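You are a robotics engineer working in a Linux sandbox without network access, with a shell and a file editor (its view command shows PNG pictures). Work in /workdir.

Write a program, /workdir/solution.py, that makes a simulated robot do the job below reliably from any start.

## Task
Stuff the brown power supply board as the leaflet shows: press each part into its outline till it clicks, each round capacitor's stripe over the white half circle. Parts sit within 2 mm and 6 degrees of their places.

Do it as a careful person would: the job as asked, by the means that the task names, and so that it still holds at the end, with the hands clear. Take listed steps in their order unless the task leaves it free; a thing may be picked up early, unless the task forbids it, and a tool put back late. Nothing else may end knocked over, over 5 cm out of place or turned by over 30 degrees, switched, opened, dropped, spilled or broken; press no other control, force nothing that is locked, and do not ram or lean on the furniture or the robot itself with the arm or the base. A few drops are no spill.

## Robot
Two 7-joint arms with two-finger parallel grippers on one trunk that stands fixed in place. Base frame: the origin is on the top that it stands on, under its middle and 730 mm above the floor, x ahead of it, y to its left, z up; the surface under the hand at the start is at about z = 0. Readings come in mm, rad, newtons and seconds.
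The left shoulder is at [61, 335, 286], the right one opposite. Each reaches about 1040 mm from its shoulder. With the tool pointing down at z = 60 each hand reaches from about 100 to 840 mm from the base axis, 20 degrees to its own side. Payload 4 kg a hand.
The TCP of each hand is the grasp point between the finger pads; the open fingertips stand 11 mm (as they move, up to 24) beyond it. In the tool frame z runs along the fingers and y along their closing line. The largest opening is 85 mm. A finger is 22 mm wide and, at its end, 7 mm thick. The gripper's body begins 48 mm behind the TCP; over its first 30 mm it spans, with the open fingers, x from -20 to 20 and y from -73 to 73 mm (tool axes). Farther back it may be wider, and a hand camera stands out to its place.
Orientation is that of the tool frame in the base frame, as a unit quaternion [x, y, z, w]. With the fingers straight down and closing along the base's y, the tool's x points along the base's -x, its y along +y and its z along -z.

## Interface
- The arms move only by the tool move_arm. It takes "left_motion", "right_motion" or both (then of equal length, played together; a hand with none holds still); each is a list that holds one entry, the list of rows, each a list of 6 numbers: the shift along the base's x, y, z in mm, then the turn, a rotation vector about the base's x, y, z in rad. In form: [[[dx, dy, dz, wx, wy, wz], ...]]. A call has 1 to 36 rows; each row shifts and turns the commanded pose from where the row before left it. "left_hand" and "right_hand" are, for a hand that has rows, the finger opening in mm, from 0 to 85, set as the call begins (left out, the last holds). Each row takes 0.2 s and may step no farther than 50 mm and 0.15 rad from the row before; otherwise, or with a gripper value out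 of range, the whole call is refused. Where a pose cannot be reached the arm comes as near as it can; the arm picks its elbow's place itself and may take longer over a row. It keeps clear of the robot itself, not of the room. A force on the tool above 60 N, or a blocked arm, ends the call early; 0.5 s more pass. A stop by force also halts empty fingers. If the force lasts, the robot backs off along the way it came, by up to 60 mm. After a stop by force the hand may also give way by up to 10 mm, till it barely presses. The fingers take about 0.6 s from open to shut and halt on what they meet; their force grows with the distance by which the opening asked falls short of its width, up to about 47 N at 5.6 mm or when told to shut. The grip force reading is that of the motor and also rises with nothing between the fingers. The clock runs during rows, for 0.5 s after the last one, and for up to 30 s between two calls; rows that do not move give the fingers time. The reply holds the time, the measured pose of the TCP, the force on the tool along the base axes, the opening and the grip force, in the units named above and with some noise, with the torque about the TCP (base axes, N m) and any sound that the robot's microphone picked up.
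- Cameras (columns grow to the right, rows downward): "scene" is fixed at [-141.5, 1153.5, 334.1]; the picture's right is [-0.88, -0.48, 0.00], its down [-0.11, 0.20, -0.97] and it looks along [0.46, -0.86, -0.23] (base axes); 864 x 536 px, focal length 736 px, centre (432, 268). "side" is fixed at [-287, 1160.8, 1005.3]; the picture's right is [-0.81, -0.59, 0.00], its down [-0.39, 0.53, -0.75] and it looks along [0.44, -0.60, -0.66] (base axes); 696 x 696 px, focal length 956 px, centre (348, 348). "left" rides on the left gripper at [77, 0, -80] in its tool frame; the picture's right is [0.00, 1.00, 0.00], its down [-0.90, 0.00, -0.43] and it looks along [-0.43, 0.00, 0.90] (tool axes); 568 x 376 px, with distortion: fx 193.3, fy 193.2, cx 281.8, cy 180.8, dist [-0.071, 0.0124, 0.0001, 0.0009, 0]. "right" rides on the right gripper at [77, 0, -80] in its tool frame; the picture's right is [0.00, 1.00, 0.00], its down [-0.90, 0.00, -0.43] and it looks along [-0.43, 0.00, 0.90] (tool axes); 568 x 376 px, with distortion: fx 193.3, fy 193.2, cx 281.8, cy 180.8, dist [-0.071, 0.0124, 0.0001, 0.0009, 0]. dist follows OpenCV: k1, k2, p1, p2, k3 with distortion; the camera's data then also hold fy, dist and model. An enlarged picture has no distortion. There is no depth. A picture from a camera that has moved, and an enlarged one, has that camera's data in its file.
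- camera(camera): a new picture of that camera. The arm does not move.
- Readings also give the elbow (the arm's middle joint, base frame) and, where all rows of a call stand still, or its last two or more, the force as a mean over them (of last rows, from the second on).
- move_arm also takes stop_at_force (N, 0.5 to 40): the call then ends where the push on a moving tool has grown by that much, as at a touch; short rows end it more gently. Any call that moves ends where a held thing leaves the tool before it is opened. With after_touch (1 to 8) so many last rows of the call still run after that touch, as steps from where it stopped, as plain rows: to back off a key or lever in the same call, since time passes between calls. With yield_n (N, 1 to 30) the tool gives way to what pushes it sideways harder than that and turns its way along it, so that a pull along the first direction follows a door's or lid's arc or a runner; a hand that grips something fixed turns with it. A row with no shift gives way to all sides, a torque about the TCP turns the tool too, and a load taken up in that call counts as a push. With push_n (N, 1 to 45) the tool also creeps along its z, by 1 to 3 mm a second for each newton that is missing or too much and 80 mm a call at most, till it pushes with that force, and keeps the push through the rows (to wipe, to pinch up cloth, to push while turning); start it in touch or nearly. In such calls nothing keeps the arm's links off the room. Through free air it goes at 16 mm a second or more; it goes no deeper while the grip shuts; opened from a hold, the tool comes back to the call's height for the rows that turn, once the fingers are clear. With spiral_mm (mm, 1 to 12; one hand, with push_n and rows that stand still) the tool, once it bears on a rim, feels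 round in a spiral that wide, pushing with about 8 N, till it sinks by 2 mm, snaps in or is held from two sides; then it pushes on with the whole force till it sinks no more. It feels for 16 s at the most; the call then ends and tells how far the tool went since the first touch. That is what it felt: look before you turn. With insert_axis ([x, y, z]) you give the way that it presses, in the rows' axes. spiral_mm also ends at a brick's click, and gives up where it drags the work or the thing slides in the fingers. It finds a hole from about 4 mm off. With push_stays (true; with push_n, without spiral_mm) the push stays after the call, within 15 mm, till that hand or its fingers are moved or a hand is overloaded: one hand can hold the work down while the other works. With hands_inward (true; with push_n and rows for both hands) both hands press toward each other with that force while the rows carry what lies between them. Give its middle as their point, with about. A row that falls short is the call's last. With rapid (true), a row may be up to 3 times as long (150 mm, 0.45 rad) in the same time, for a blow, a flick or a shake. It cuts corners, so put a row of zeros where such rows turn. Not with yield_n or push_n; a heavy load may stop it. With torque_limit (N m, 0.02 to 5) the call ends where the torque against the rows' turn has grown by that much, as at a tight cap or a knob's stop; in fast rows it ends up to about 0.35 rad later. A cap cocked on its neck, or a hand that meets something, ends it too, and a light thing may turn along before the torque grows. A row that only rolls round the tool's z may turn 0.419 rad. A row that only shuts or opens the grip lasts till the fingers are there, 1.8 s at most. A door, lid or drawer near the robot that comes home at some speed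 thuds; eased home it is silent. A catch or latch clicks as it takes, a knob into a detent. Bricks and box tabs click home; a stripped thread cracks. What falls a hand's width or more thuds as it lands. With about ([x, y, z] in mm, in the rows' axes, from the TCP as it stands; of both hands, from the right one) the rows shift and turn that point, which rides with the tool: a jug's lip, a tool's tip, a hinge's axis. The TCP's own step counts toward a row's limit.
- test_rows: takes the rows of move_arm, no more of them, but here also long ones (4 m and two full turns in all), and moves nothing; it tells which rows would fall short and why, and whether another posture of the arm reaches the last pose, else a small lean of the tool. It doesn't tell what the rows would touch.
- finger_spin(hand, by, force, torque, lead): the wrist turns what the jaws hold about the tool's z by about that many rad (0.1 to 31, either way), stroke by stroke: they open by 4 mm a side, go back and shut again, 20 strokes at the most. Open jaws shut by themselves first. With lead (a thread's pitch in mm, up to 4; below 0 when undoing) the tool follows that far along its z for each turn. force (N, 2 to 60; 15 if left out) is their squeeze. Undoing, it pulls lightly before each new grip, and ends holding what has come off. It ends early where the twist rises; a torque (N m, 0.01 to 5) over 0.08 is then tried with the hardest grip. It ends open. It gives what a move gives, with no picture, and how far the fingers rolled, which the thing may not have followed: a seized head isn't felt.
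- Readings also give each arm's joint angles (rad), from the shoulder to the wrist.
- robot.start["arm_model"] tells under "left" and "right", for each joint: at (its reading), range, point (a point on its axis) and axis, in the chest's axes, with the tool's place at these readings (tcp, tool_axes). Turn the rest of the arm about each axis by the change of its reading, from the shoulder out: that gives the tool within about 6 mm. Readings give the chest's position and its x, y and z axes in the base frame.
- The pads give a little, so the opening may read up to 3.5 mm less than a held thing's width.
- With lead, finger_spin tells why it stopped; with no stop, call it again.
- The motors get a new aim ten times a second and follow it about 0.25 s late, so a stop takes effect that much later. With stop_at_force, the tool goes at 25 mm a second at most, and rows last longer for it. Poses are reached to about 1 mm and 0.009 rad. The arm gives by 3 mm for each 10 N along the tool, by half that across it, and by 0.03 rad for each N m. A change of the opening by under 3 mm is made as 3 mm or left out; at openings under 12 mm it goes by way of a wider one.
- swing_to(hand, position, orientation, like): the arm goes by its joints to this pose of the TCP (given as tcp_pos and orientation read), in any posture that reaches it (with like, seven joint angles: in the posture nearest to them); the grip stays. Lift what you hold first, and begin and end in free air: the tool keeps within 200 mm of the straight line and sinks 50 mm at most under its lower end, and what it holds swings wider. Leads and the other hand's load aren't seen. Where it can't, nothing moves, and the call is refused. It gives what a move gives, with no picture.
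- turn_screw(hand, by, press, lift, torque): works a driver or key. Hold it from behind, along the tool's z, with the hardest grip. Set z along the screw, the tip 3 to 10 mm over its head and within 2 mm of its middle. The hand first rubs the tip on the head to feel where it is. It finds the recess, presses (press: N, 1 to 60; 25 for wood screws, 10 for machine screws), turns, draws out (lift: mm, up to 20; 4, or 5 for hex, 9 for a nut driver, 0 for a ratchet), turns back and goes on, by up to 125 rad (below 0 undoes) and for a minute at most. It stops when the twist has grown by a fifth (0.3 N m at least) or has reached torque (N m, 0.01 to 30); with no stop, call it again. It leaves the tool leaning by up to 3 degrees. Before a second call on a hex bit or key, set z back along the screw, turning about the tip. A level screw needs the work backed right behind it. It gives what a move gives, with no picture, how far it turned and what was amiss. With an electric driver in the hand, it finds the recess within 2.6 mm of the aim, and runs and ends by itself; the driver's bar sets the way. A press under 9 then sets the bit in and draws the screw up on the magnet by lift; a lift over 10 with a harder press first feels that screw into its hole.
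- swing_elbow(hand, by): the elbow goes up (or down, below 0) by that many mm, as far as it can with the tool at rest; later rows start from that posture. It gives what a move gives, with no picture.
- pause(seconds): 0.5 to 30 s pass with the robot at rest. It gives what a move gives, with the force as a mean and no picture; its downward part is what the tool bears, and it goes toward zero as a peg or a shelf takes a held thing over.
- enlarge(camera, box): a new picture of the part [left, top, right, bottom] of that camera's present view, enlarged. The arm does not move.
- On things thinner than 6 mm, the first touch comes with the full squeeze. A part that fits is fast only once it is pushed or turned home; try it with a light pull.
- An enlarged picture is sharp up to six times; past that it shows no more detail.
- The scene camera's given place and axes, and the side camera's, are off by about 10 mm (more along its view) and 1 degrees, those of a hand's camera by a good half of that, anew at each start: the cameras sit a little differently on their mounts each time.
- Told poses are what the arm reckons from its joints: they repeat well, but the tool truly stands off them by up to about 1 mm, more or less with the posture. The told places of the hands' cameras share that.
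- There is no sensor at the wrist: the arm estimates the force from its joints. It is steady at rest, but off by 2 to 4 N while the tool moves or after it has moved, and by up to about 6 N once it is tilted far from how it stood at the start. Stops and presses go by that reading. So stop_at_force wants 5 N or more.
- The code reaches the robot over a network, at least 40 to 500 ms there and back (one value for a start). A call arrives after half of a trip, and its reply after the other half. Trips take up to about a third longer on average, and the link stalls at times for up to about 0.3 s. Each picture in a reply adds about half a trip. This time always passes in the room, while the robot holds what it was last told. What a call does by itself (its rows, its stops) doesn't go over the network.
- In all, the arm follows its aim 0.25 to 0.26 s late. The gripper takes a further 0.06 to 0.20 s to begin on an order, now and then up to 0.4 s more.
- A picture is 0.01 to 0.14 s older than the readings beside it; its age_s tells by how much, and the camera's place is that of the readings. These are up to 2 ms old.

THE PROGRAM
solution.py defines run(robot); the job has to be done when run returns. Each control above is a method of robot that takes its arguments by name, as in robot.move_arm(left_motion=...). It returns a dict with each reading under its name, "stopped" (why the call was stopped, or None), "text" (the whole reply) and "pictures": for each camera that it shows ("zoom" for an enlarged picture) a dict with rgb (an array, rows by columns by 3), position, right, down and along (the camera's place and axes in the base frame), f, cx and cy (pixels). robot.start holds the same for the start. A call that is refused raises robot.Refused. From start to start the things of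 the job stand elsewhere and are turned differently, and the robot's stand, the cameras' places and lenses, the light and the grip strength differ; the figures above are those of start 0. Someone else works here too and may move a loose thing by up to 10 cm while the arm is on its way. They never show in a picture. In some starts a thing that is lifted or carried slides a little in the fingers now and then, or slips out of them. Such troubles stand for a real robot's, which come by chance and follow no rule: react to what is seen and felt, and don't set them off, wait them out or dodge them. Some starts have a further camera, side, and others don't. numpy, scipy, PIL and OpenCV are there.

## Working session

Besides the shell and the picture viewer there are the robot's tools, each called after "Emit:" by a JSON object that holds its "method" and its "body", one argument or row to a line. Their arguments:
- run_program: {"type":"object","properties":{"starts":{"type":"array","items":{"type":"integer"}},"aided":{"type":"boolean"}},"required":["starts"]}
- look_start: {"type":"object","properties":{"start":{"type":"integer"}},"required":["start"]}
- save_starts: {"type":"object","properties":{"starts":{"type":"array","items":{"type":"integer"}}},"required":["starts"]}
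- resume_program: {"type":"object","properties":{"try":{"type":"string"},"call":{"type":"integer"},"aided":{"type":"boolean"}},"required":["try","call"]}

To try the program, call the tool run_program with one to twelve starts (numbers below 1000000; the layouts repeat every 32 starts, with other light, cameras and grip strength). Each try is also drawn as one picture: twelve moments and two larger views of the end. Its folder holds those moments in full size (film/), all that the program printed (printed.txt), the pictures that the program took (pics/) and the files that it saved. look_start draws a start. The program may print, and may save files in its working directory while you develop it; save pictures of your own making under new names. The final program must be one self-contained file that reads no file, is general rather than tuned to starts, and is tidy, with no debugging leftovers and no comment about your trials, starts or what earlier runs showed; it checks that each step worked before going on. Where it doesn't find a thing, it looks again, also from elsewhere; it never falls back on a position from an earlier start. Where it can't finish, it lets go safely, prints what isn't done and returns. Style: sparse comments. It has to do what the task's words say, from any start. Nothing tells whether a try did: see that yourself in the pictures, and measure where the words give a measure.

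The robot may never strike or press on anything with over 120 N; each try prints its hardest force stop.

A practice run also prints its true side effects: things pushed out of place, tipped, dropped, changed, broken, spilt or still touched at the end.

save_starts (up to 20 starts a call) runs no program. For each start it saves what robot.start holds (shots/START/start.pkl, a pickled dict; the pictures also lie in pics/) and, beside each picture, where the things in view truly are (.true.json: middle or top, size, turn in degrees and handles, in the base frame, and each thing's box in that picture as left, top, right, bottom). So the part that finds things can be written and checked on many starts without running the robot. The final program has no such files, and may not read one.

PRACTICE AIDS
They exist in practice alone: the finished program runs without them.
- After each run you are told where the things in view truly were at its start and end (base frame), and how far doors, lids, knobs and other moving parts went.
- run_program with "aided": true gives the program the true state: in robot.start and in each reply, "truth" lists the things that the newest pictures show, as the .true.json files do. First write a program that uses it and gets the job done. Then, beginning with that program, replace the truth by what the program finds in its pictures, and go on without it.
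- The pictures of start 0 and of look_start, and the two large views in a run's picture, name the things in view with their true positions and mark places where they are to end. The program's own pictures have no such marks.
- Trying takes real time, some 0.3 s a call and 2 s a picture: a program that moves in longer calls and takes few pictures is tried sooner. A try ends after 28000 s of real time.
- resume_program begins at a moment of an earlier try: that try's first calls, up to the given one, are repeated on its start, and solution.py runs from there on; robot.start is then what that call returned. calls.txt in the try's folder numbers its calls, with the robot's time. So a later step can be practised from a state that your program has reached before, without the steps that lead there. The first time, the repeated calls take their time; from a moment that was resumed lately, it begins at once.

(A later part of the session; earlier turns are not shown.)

```bash
cd /workdir && sed -n 1,520p tmp/final.py
```

```text
"""Stuffs the brown power supply board. Lengths are in mm, poses are 4 x 4 matrices."""
from contextlib import suppress
from itertools import takewhile

import cv2
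import numpy as np
from scipy.optimize import least_squares
from scipy.sparse.csgraph import dijkstra
from scipy.spatial import ConvexHull
from scipy.spatial.transform import Rotation as Rot

X, Y, Z = np.eye(3)
HANDS = ('left', 'right')
OTHER = {'left': 'right', 'right': 'left'}
RANDOM = np.random.default_rng(1)
norm = np.linalg.norm


class Trouble(Exception):
    """A step did not work."""


class Hopeless(Exception):
    """The job cannot go on."""


def rot(v):
    return Rot.from_rotvec(v).as_matrix()


def rotvec(R):
    return Rot.from_matrix(R).as_rotvec()


def frame(R=None, p=(0, 0, 0)):
    R, p = np.eye(3) if R is None else np.asarray(R), np.asarray(p)
    T = np.zeros(np.broadcast_shapes(R.shape[:-2], p.shape[:-1]) + (4, 4))
    T[..., :3, :3], T[..., :3, 3], T[..., 3, 3] = R, p, 1
    return T


def shift(x=0, y=0, z=0):
    return frame(None, [x, y, z])


def turn(axis, degrees):
    return frame(rot(np.multiply.outer(np.radians(degrees), axis)))


def inv(T):
    R = np.swapaxes(T[..., :3, :3], -1, -2)
    return frame(R, -(R @ T[..., :3, 3:])[..., 0])


def apply(T, P):
    at = T[:3, 3] if T.ndim == 2 else T[..., None, :3, 3]
    return np.asarray(P) @ np.swapaxes(T[..., :3, :3], -1, -2) + at


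def unit(v):
    v = np.asarray(v, float)
    return v / np.maximum(norm(v, axis=-1, keepdims=True), 1e-12)


def aimed(z, y, p=(0, 0, 0)):
    z = unit(z)
    x = unit(np.cross(y, z))
    return frame(np.stack([x, np.cross(z, x), z], -1), p)


def nudged(T, v, about=(0, 0, 0)):
    """T shifted by v[:3] and turned by the rotation vector v[3:] about one of its own points."""
    v = np.asarray(v)
    R = rot(v[..., 3:]) @ T[..., :3, :3]
    return frame(R, T[..., :3, 3] + v[..., :3] + (T[..., :3, :3] - R) @ np.asarray(about, float))


def apart(A, B):
    """Distance and angle in degrees between two poses."""
    return norm(A[:3, 3] - B[:3, 3]), np.degrees(norm(rotvec(A[:3, :3] @ B[:3, :3].T)))


def twist_between(A, B):
    """The turn about the upright in degrees that leads from one pose to another."""
    return np.degrees(rotvec(B[:3, :3] @ A[:3, :3].T)[2])


def between(A, B, share):
    step = np.r_[B[:3, 3] - A[:3, 3], rotvec(B[:3, :3] @ A[:3, :3].T)]
    return nudged(A, np.multiply.outer(share, step))


def grid(*axes):
    return np.stack(np.meshgrid(*axes, indexing='ij'), -1).reshape(-1, len(axes))


class Solid:
    """A box given by its ranges in a frame, its edges along z rounded by a radius."""

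    def __init__(self, x, y, z, pose=np.eye(4), radius=0):
        ranges = np.array([(-r, r) if np.isscalar(r) else sorted(r) for r in (x, y, z)], float)
        self.half, self.radius = np.ptp(ranges, axis=1) / 2, radius
        self.pose = pose @ shift(*ranges.mean(1))
        self.back = inv(self.pose)

    def moved(self, T, grow=0):
        return Solid(*(self.half + grow), T @ self.pose, self.radius and self.radius + grow)

    def distance(self, P):
        q = np.abs(apply(self.back, P)) - self.half
        d = outside(q[..., 0] + self.radius, q[..., 1] + self.radius) - self.radius
        return outside(d, q[..., 2])

    def points(self, step):
        P = grid(*[np.linspace(-h, h, int(np.ceil(2 * h / step)) + 1) for h in self.half])
        P = P[(np.abs(P) > self.half - 1e-6).any(1)]
        over = np.maximum(np.abs(P[:, :2]) - self.half[:2] + self.radius, 0)
        P[:, :2] -= np.sign(P[:, :2]) * unit(over) * np.maximum(norm(over, axis=1, keepdims=True) - self.radius, 0)
        return apply(self.pose, P)

    def entry(self, eye, rays):
        """Where rays of about unit length enter the box; infinite if they miss it or the eye is right at it."""
        slabs, near, far = list(zip(self.back, self.half)), -np.inf, np.inf
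        if self.radius:
            across = (self.half[:2].sum() - 2 * self.radius) / 2 ** 0.5 + self.radius
            slabs += [((self.back[0] + side * self.back[1]) / 2 ** 0.5, across) for side in (1, -1)]
        for plane, half in slabs:
            rate = rays @ plane[:3] + 1e-9
            middle, span = -(eye @ plane[:3] + plane[3]) / rate, half / np.abs(rate)
            near, far = np.maximum(near, middle - span), np.minimum(far, middle + span)
        return np.where((near < far) & (near > 25), near, np.inf)


def outside(a, b):
    return np.hypot(np.maximum(a, 0), np.maximum(b, 0)) + np.minimum(np.maximum(a, b), 0)


def clearance(solids, P, most=60):
    flat = P.reshape(-1, 3)
    low, high, gap = flat.min(0, initial=1e4), flat.max(0, initial=-1e4), np.full(len(flat), float(most))
    for solid in solids:
        if solid.distance((low + high) / 2) < norm(high - low) / 2 + most:
            gap = np.minimum(gap, solid.distance(flat))
    return gap.reshape(P.shape[:-1])


class Chain:
    """The kinematics of one arm."""

    def __init__(self, model, chest):
        self.at = np.array(model['at'])
        self.low, self.high = np.array(model['range']).T
        self.point = np.array(model['point']) + chest
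        self.axis = unit(model['axis'])
        axes = Rot.from_matrix(np.array(model['tool_axes']).T).as_matrix()
        self.tcp = frame(axes, np.array(model['tcp']) + chest)
        self.skew = [np.cross(np.eye(3), a) for a in self.axis]
        self.straight, P, A = (a[0] for a in self.forward(np.zeros(7)))
        self.sign, self.shoulder = np.sign(A.sum(1)), np.r_[P[0, :2], P[1, 2]]
        self.links = np.diff([P[1, 2], P[3, 2], P[5, 2], self.straight[2, 3]])

    def forward(self, Q):
        Q = np.atleast_2d(Q) - self.at
        R, t = np.tile(np.eye(3), (len(Q), 1, 1)), np.zeros((len(Q), 3))
        sin, cos = np.sin(Q)[..., None, None], np.cos(Q)[..., None, None]
        points, axes = [], []
        for j, K in enumerate(self.skew):
            points.append(R @ self.point[j] + t)
            axes.append(R @ self.axis[j])
            R = R @ (np.eye(3) + sin[:, j] * K + (1 - cos[:, j]) * (K @ K))
            t = points[-1] - R @ self.point[j]
        return frame(R, t) @ self.tcp, np.stack(points, 1), np.stack(axes, 1)

    def solve(self, goals, seeds, margin=0.08, rounds=30):
        goals = np.reshape(goals, (-1, 4, 4))
        low, high = self.low + margin, self.high - margin
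        Q = np.clip(np.broadcast_to(seeds, (len(goals), 7)), low, high)
        for _ in range(rounds):
            T, P, A = self.forward(Q)
            angle = rotvec(goals[:, :3, :3] @ T[:, :3, :3].transpose(0, 2, 1))
            error = np.hstack([(goals[:, :3, 3] - T[:, :3, 3]) / 300, angle])
            if np.abs(error).max() < 1e-4:
                break
            J = np.concatenate([np.cross(A, T[:, None, :3, 3] - P) / 300, A], 2)
            for _ in range(2):
                step = (J @ np.linalg.solve(J.transpose(0, 2, 1) @ J + 2e-3 * np.eye(6), error[..., None]))[..., 0]
                J = J * ~(((Q <= low) & (step < 0)) | ((Q >= high) & (step > 0)))[..., None]
            Q = np.clip(Q + step / np.maximum(1, 2 * np.abs(step).max(1, keepdims=True)), low, high)
        return Q, np.abs(error).max(1) < 2e-3

    def guesses(self, goals, swivels):
        """Rough postures for each goal, for each swivel of the elbow and both ways of bending the wrist."""
        upper, fore, hand = self.links
        reach = goals[:, :3, 3] - hand * goals[:, :3, 2] - self.shoulder
        bend = np.arccos(np.clip(((reach ** 2).sum(1) - upper ** 2 - fore ** 2) / (2 * upper * fore), -1, 1))
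        lean = np.arctan2(np.hypot(*reach.T[:2]), reach[:, 2]) - np.arctan2(fore * np.sin(bend), upper + fore * np.cos(bend))
        heading = np.arctan2(reach[:, 1], reach[:, 0])
        found = []
        for swivel in swivels:
            R = rot(unit(reach) * swivel) @ rot(np.outer(heading, Z)) @ rot(np.outer(lean, Y))
            one, two = euler(R)
            first = np.where(np.abs(one[:, 2:]) < np.pi / 2, one, two)
            R = (R @ rot(np.outer(bend, Y))).transpose(0, 2, 1) @ goals[:, :3, :3] @ self.straight[:3, :3].T
            found += [np.c_[first, bend, last] * self.sign for last in euler(R)]
        return np.stack(found, 1)


def euler(R):
    """Both sets of z, y, z angles of rotations."""
    a = np.stack([np.arctan2(R[:, 1, 2], R[:, 0, 2]), np.arccos(np.clip(R[:, 2, 2], -1, 1)),
                  np.arctan2(R[:, 2, 1], -R[:, 2, 0])], 1)
    return a, (a * [1, -1, 1] + [2 * np.pi, np.pi, 2 * np.pi]) % (2 * np.pi) - np.pi


# Pictures

class View:
    """A picture with the lens and the pose of its camera; slack is how far that may be off."""
    slack = 0.5

    def __init__(self, rgb, f, centre, pose, distortion=None):
        self.rgb, self.f, self.centre, self.pose = rgb, f, np.array(centre), pose
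        self.k = (0, 0) if distortion is None else distortion[:2]

    def pixels(self, P):
        P = apply(inv(self.pose), P)
        xy = P[..., :2] / np.maximum(P[..., 2:], 1e-3)
        if self.k[0]:
            r2 = np.minimum((xy ** 2).sum(-1, keepdims=True), 6)
            xy = xy * (1 + self.k[0] * r2 + self.k[1] * r2 ** 2)
        return xy * self.f + self.centre

    def flat(self, plane, xs, ys):
        """The picture as it lies on a plane, rows along the plane's x, and which of it was seen."""
        uv = self.pixels(apply(plane, grid(xs, ys, [0]))).reshape(len(xs), len(ys), 2).astype('f4')
        seen = ((uv > 1) & (uv < np.array(self.rgb.shape[1::-1]) - 2)).all(2)
        return cv2.remap(self.rgb, uv, None, cv2.INTER_CUBIC), seen


# The parts. Each stands on the origin of its own frame as it does on the board, pins down, stripe toward -y.

PIN, STRIPE = 4.0, 38
# Per colour: hue in degrees and its tolerance, range of saturation, range of brightness.
COLOURS = {
    'red': (4, 7, 0.5, 2.5, 20, 255), 'yellow': (52, 6, 0.55, 3, 40, 255), 'blue': (225, 19, 0.35, 2.5, 25, 255),
    'green': (142, 14, 0.25, 2, 20, 255), 'teal': (181, 12, 0.28, 2, 25, 255), 'copper': (27, 8, 0.6, 2.5, 0, 120),
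    'brown': (22, 9, 0.25, 0.8, 10, 100), 'cream': (51, 12, 0.14, 0.33, 55, 255), 'white': (0, 999, 0, 0.13, 85, 255),
    'dark': (0, 999, 0, 0.16, 0, 75), 'metal': (0, 999, 0, 0.12, 45, 255), 'pink': (350, 14, 0.17, 0.5, 60, 255),
    'ivory': (48, 16, 0.12, 0.38, 55, 255), 'chalk': (0, 999, 0, 0.15, 85, 255), 'mirror': (15, 28, 0, 0.8, 45, 255),
    'any': (0, 999, 0, 9, 0, 255)}
# In the shade of the fingers, pale and glossy things take on the tint of what is around.
SHADED = {**COLOURS, 'ivory': (45, 45, 0.05, 0.7, 30, 255), 'chalk': (0, 999, 0, 0.4, 35, 255), 'metal': (0, 999, 0, 0.3, 30, 255),
          'dark': (15, 28, 0, 0.55, 0, 80), 'white': (0, 999, 0, 0.25, 75, 255), 'mirror': (15, 35, 0, 1.1, 25, 255),
          'green': (125, 45, 0.08, 2, 10, 255), 'cream': (45, 25, 0.1, 0.6, 50, 255), 'copper': (24, 12, 0.35, 2.5, 0, 170),
          'teal': (178, 22, 0.14, 2, 15, 255), 'brown': (18, 18, 0.15, 1.1, 10, 110)}
NAMES = list(COLOURS)
CUBE = frame(Rot.create_group('O').as_matrix().round())


def spans(*ranges):
    return [(-r, r) if np.isscalar(r) else r for r in ranges]


def thinned(points, weights, count):
    return points[np.searchsorted(np.cumsum(weights), (np.arange(count) + 0.5) * weights.sum() / count)]


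def box(x, y, z, radius=0):
    corners = grid(*[(low + radius, high - radius) for low, high in spans(x, y, z)])
    if not radius:
        return corners
    ball = unit(grid(*[(0, 1, 2)] * 3)[1:])
    ball = np.unique(ball.round(6), axis=0)
    return np.vstack([c + radius * ball * s for c, s in zip(corners, grid(*[(-1, 1)] * 3))])


def lathe(profile, angles=np.arange(0, 360, 15), at=(0, 0)):
    a = np.radians(angles)
    return np.vstack([np.c_[at[0] + r * np.sin(a), at[1] - r * np.cos(a), np.full(len(a), z)] for r, z in profile])


def bevelled(x, y, z, bevel):
    return np.vstack([box(x, y, (z[0], z[1] - bevel)), box(x - bevel, y, z)])


class Piece:
    """A convex piece of one colour, with points on its faces and along its edges."""

    def __init__(self, colour, corners, weight=1.0):
        self.colour, self.corners = NAMES.index(colour), corners
        hull = ConvexHull(corners)
        self.planes = np.unique(hull.equations.round(4) + 0.0, axis=0)
        normals, triangles = hull.equations[:, :3], corners[hull.simplices]
        area = norm(np.cross(*(triangles[:, 1:] - triangles[:, :1]).transpose(1, 0, 2)), axis=1) / 2
        count = int(np.clip(area.sum() / 3, 12, 500))
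        picks = np.searchsorted(np.cumsum(area), (np.arange(count) + 0.5) * area.sum() / count)
        P = (triangles[picks] * RANDOM.dirichlet([1, 1, 1], count)[..., None]).sum(1)
        self.faces = np.c_[P, normals[picks], np.tile([area.sum() / count, self.colour], (count, 1))]
        i, k = np.nonzero(hull.neighbors > np.arange(len(area))[:, None])
        j = hull.neighbors[i, k]
        i, j, k = (v[(normals[i] * normals[j]).sum(1) < 0.9999] for v in (i, j, k))
        a, b = triangles[i, (k + 1) % 3], triangles[i, (k + 2) % 3]
        length = norm(b - a, axis=1)
        counts = np.where(length > 0.3, np.ceil(length / max(1.3 / weight, length.max() / 40)), 0).astype(int)
        e = np.repeat(np.arange(len(a)), counts)
        share = np.concatenate([(np.arange(n) + 0.5) / n for n in counts])
        self.edges = np.c_[a[e] + share[:, None] * (b - a)[e], unit(b - a)[e], normals[i][e], normals[j][e],
                           weight * length[e] / counts[e], np.full(len(e), self.colour)]

    def depth(self, P):
        return -(P @ self.planes[:, :3].T + self.planes[:, 3]).max(-1)

    def span(self, P, way, skin=0):
        """Where lines through some points enter and leave the piece."""
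        room, rate = -(P @ self.planes[:, :3].T + self.planes[:, 3] + skin), self.planes[:, :3] @ way + 1e-7
        return (room[:, rate < 0] / rate[rate < 0]).max(1), (room[:, rate > 0] / rate[rate > 0]).min(1)

    def hides(self, P, toward):
        enter, leave = self.span(P, toward, 0.12)
        return leave > np.maximum(enter, 0.05)


class Shape:
    """A rigid thing made of convex pieces."""

    def __init__(self, pieces):
        self.pieces, self.aspects, self.sketches = [Piece(*p) for p in pieces], {}, {}
        faces, edges = (np.vstack([getattr(p, key) for p in self.pieces]) for key in ('faces', 'edges'))
        buried = [np.max([p.depth(P[:, :3]) for p in self.pieces], 0) > 0.1 for P in (faces, edges)]
        self.faces, edges = faces[~buried[0]], edges[~buried[1]]
        angle = np.radians(np.arange(15, 360, 30))[:, None, None]
        ring = edges[:, :3] + 0.25 * (np.cos(angle) * edges[:, 6:9] + np.sin(angle) * np.cross(edges[:, 3:6], edges[:, 6:9]))
        filled = np.any([(p.depth(ring) > 0) & (edges[:, 13] == p.colour) for p in self.pieces], 0).sum(0)
        sharp = (edges[:, 6:9] * edges[:, 9:12]).sum(1) < 0.75
        self.edges = edges[~(sharp & (filled == 6)) & (filled < 11)]
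        corners = np.vstack([p.corners for p in self.pieces])
        self.hull = corners[ConvexHull(corners).vertices]
        self.middle = (corners.min(0) * [1, 1, 0] + corners.max(0)) / 2
        self.reach = norm(self.hull - self.middle, axis=1).max()

    def aspect(self, toward, fineness):
        """What shows from a direction: face points (place, area, colour) and edge points (place, way, outward, length, colour)."""
        key = tuple(np.round(unit(toward) * fineness))
        if key not in self.aspects:
            if len(self.aspects) > 150:
                self.aspects.clear()
            d, faces, edges = unit(key), self.faces, self.edges
            faces = faces[faces[:, 3:6] @ d > 0.15]
            one, two = edges[:, 6:9] @ d, edges[:, 9:12] @ d
            rim, sharp = one * two <= 0, (edges[:, 6:9] * edges[:, 9:12]).sum(1) < 0.75
            length = edges[:, 12] * norm(np.cross(edges[:, 3:6], d), axis=1) * np.where(rim, 1, 0.5)
            edges = np.c_[edges[:, :6], edges[:, 6:9] + edges[:, 9:12], length, edges[:, 13]]
            edges = edges[(rim | sharp) & (np.maximum(one, two) > 0) & (np.abs(edges[:, 3:6] @ d) < 0.9)]
            faces = np.c_[faces[:, :3], faces[:, 6] * (faces[:, 3:6] @ d), faces[:, 7]]
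            P = np.vstack([faces[:, :3], edges[:, :3]])
            shown = ~np.any([p.hides(P, d) for p in self.pieces], 0)
            self.aspects[key] = faces[shown[:len(faces)]].astype('f4'), edges[shown[len(faces):]].astype('f4')
        return self.aspects[key]

    def sketch(self, towards):
        """A few evenly spread points of the aspects from many directions."""
        keys, index = np.unique(np.round(unit(towards) * 3), axis=0, return_inverse=True)
        for key in set(map(tuple, keys)) - set(self.sketches):
            faces, edges = self.aspect(key, 3)
            self.sketches[key] = thinned(faces, faces[:, 3], 30), thinned(edges, edges[:, 9], 50)
        return (np.array([self.sketches[tuple(key)][i] for key in keys])[index] for i in (0, 1))


def header(colour, x):
    return [(colour, box(x, 5, (0, 2.2))), (colour, box(x - 0.5, 4.5, (2.2, 2.8)), 0.01), (colour, box(x, 5, (2.8, 12))),
            ('any', box(x - 0.9, 4.1, (12, 12.15)), 0.5)]


def can(colour, stripe, r, height):
    lip, disc, vent, top = r + 0.15, 0.72 * r, 0.58 * r, (height + 0.25, height + 0.3)
    band = [(lip, 0.7), (lip, height - 0.7), (lip - 0.7, height + 0.1), (disc, height + 0.1)]
    return [(colour, lathe([(r - 0.7, 0), (r, 0.7), (r, height - 0.7), (r - 0.7, height)])),
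            (stripe, lathe(band, np.linspace(-1, 1, 5) * (STRIPE + 18 / r))), ('metal', lathe([(disc, height), (disc, top[0])]), 0.6),
            ('any', box(vent, 0.25, top), 1.2), ('any', box(0.25, vent, top), 1.2)]


def transformer(tape, base, core, band, coil, flange, label, bevel, radius):
    top = core[2][1]
    return [('dark', box(*base)), ('dark', bevelled(core[0] - 0.15, core[1], (core[2][0], top - 0.15), bevel)),
            (tape, bevelled(core[0], band, core[2], bevel)), (tape, box(*coil, radius)), ('dark', box(*flange)),
            ('white', box(label, band, (top, top + 0.15)))]


def choke():
    def drum(r, x0, x1):
        return lathe([(r, x0), (r, x1)])[:, [2, 1, 0]] + 12 * Z
    return [('dark', box(11, 9, (0, 2.5))), ('dark', box(12.5, 3, (19.5, 23.5))),
            ('dark', box((9.4, 12.5), 3, (2.5, 19.5))), ('dark', box((-12.5, -9.4), 3, (2.5, 19.5))),
            ('copper', drum(8.6, -8.3, 8.3)), ('dark', drum(9, -0.6, 0.6)),
            ('dark', drum(9, 8.3, 9.4)), ('dark', drum(9, -9.4, -8.3))]


def heat_sink():
    fins = [('mirror', box((a, a + 1.4), (2, 9), (0, 32)), 0.5) for a in np.linspace(-20, 18.6, 8)]
    screw = ('any', box(3, (-6, -1.5), (15, 21)), 0.01)
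    return [('mirror', box(20, (-1.5, 2), (0, 32))), ('dark', box(5, (-6, -1.5), (3, 15))), screw] + fins


class Kind(Shape):
    """A kind of part, with the score of a usual right fit, the block that it fills and the ways that it can rest."""

    def __init__(self, name, usual, pins, pieces):
        weight = 1.6 + len(pieces) / 4
        legs = [('any', lathe([(0.5, 0), (0.5, 0.8 - PIN), (0.2, -PIN)], np.arange(0, 360, 30), p), weight) for p in pins]
        super().__init__(pieces + legs)
        self.name, self.usual, self.pins, self.round = name, usual, np.array(pins, float), 'round' in name
        body = np.vstack([p[1] for p in pieces])
        self.low, self.high = body.min(0), body.max(0)
        self.size = self.high - self.low
        self.block = Solid(*zip(self.low, self.high), radius=self.size[0] / 2 * self.round)
        self.solids = [self.block, Solid(*zip(self.pins.min(0) - 0.5, self.pins.max(0) + 0.5), (-PIN, 0))]
        self.keyed = self.round or sorted(map(tuple, self.pins)) != sorted(map(tuple, -self.pins))
        if self.round:
            rolls = [90, -90, 0, 180, 45, -45, 135, -135]
        else:
            rolls = [0, 180, 90, -90] if self.keyed else [0, 90]
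        rests = np.array([turn(X, 90) @ turn(Z, r) for r in rolls] + [turn(X, 180)] + [np.eye(4)] * (len(pins) > 2))
        self.rests = np.array([self.rested(T, (0, 0, 0)) for T in rests])
        # Poses that look much the same.
        twins = [T for T in CUBE if np.abs(np.abs(T[:3, :3]) @ self.size / self.size - 1).max() < 0.25]
        if self.round:
            twins = [T @ turn(Z, a) for T in (np.eye(4), turn(X, 180)) for a in range(0, 360, 30)]
        self.twins = shift(*self.middle) @ np.array(twins) @ shift(*-self.middle)

    def differ(self, A, B):
        """Whether two poses differ in more than what the part's symmetry allows."""
        a, b = (apply(T, np.c_[self.pins, np.zeros(len(self.pins))]) for T in (A, B))
        return norm(a - b if self.keyed else np.minimum(abs(a - b), abs(a - b[::-1])), axis=1).max() > 2.5

    def rested(self, T, place):
        """A pose turned like T with the middle over a place and the lowest point on it."""
        return shift(*(place - np.r_[apply(T, self.middle)[:2], apply(T, self.hull)[:, 2].min()])) @ T


def make_kinds():
    return {
        'relay': Kind('blue relay', 0.58, [(-7, 0), (6, 6), (6, -6)], [('blue', box(9.38, 7.88, (0.1, 15.9)))]),
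        'long': Kind('long cream header', 0.72, [(12, 0), (-12, 0)], header('ivory', 15)),
        'short': Kind('short white header', 0.6, [(4, 0), (-4, 0)], header('chalk', 7)),
        'red': Kind('red dipped capacitor', 0.66, [(8.75, 0), (-8.75, 0)], [('red', box(11.4, 5.7, (0.2, 19.5), 3.8))]),
        'yellow': Kind('yellow block capacitor', 0.65, [(11.25, 0), (-11.25, 0)], [('yellow', box(13, 6, (0, 20)))]),
        'green': Kind('green round capacitor', 0.51, [(0, 3.75), (0, -3.75)], can('green', 'cream', 8, 26)),
        'black': Kind('black round capacitor', 0.58, [(0, 2.5), (0, -2.5)], can('dark', 'white', 6.25, 20)),
        'choke': Kind('copper line choke', 0.55, grid((6.5, -6.5), (5, -5)), choke()),
        'large': Kind('large yellow transformer', 0.38, [(7, 13), (-7, 13), (12, -13), (-12, -13)],
                      transformer('yellow', (15, 16, (0, 2.5)), (17.7, 5.5, (4.2, 30)), 4, (11.5, 14, (5, 22.3)),
                                  (12, 14.5, (22.3, 22.9)), (-11, 4), 1, 1.5)),
        'teal': Kind('small teal transformer', 0.46, [(0, 7.5), (7, -7.5), (-7, -7.5)],
                     transformer('teal', (9, 10, (0, 3)), (10.5, 3.75, (4.2, 20)), 2.6, (7, 8.5, (4.5, 14)),
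                                 (7.3, 9, (14, 14.6)), (-7.5, 2.5), 0.7, 2.5)),
        'brown': Kind('big brown round capacitor', 0.46, [(0, 5), (0, -5)], can('brown', 'white', 12.5, 40)),
        'sink': Kind('finned heat sink', 0.7, [(17, 0), (-17, 0), (0, -4)], heat_sink())}


KINDS = make_kinds()
# The leaflet's steps in their order: kind and place on the board.
SLOTS = [('relay', -104, 6), ('long', 97, -60), ('short', -108, 58),
         ('red', -102, -52), ('red', -18, -52), ('yellow', -72, 58), ('yellow', -66, 6),
         ('green', 68, 18), ('green', 103, 18), ('green', 103, -18), ('black', 68, -18), ('black', 55, -56),
         ('choke', -31, 56), ('choke', -26, 6), ('large', 23, 3), ('teal', 20, -52),
         ('brown', -60, -50), ('sink', 23, 58), ('sink', 86, 58)]
HOLES = np.array([(x + a, y + b, 0) for key, x, y in SLOTS for a, b in KINDS[key].pins])
NEEDED = {key: sum(slot[0] == key for slot in SLOTS) for key in KINDS}


# Fitting shapes to pictures

def hues(rgb, white):
    r, g, b = np.log(rgb / white + 8, dtype='f4').transpose(2, 0, 1)
    u, v = r - (g + b) / 2, 0.866 * (g - b)
    return np.degrees(np.arctan2(v, u)), np.hypot(u, v), rgb.mean(2, dtype='f4')


def likeness(colour, hue, saturation, brightness):
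    mean, spread, low, high, dim, bright = colour
    miss = (np.maximum(np.abs((hue - mean + 180) % 360 - 180) - spread, 0) / 10) ** 2
    if not low:
        miss = np.minimum(miss, (np.maximum(saturation - 0.25, 0) / 0.04) ** 2)
    miss += (np.maximum(np.maximum(low - saturation, saturation - high), 0) / (0.04 + 0.2 * low)) ** 2
    miss += (np.maximum(np.maximum(dim - brightness, brightness - bright), 0) / 22) ** 2
    return np.exp(-miss)


def sample(image, uv, nearest=False):
    flat = uv.reshape(-1, uv.shape[-2], 2).astype('f4')
    out = cv2.remap(image, flat, None, cv2.INTER_NEAREST if nearest else cv2.INTER_LINEAR)
    return out.reshape(uv.shape[:-1] + image.shape[2:])


class Chip(View):
    """A cut-out of a picture, aimed at a point, at a given number of pixels per mm there."""

    def __init__(self, view, target, reach, scale, solids=(), palette=COLOURS):
        eye = view.pose[:3, 3]
        far = norm(target - eye)
        self.scale = min(scale, 1.3 * view.f / far)
        half = int(reach * self.scale)
        super().__init__(None, self.scale * far, (half, half), aimed(target - eye, view.pose[:3, 1], eye))
        self.told, self.slack, self.palette = self.pose, view.slack, palette
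        steps = np.arange(-half, half + 1) / self.f
        rays = grid(steps, steps, [1])[:, [1, 0, 2]].reshape(len(steps), -1, 3) @ self.pose[:3, :3].T
        uv = view.pixels(eye + rays).astype('f4')
        blur = 0.4 * view.f / self.f
        rgb = view.rgb.astype('f4')
        self.rgb = cv2.remap(cv2.GaussianBlur(rgb, (0, 0), blur) if blur > 0.45 else rgb, uv, None, cv2.INTER_LINEAR,
                             borderMode=cv2.BORDER_REPLICATE)
        few = np.linspace(0, 2 * half, 90).round().astype(int)
        depth, sight, rays = np.full((90, 90), 1e4), np.linspace(eye, target, 12), rays[few][:, few]
        for solid in view.solids + list(solids):
            if solid.distance(sight).min() < 1.5 * reach:
                depth = np.minimum(depth, solid.entry(eye, rays))
        self.depth = cv2.erode(cv2.resize(depth.astype('f4'), uv.shape[:2], interpolation=cv2.INTER_NEAREST_EXACT), np.ones((5, 5)))
        self.depth[((uv < 3) | (uv > np.array(view.rgb.shape[1::-1]) - 4)).any(2)] = 0
        self.hues = hues(cv2.GaussianBlur(self.rgb, (0, 0), 0.8), view.white)
        self.colours, self.known = np.zeros((len(NAMES),) + self.depth.shape, 'f4'), set()
```

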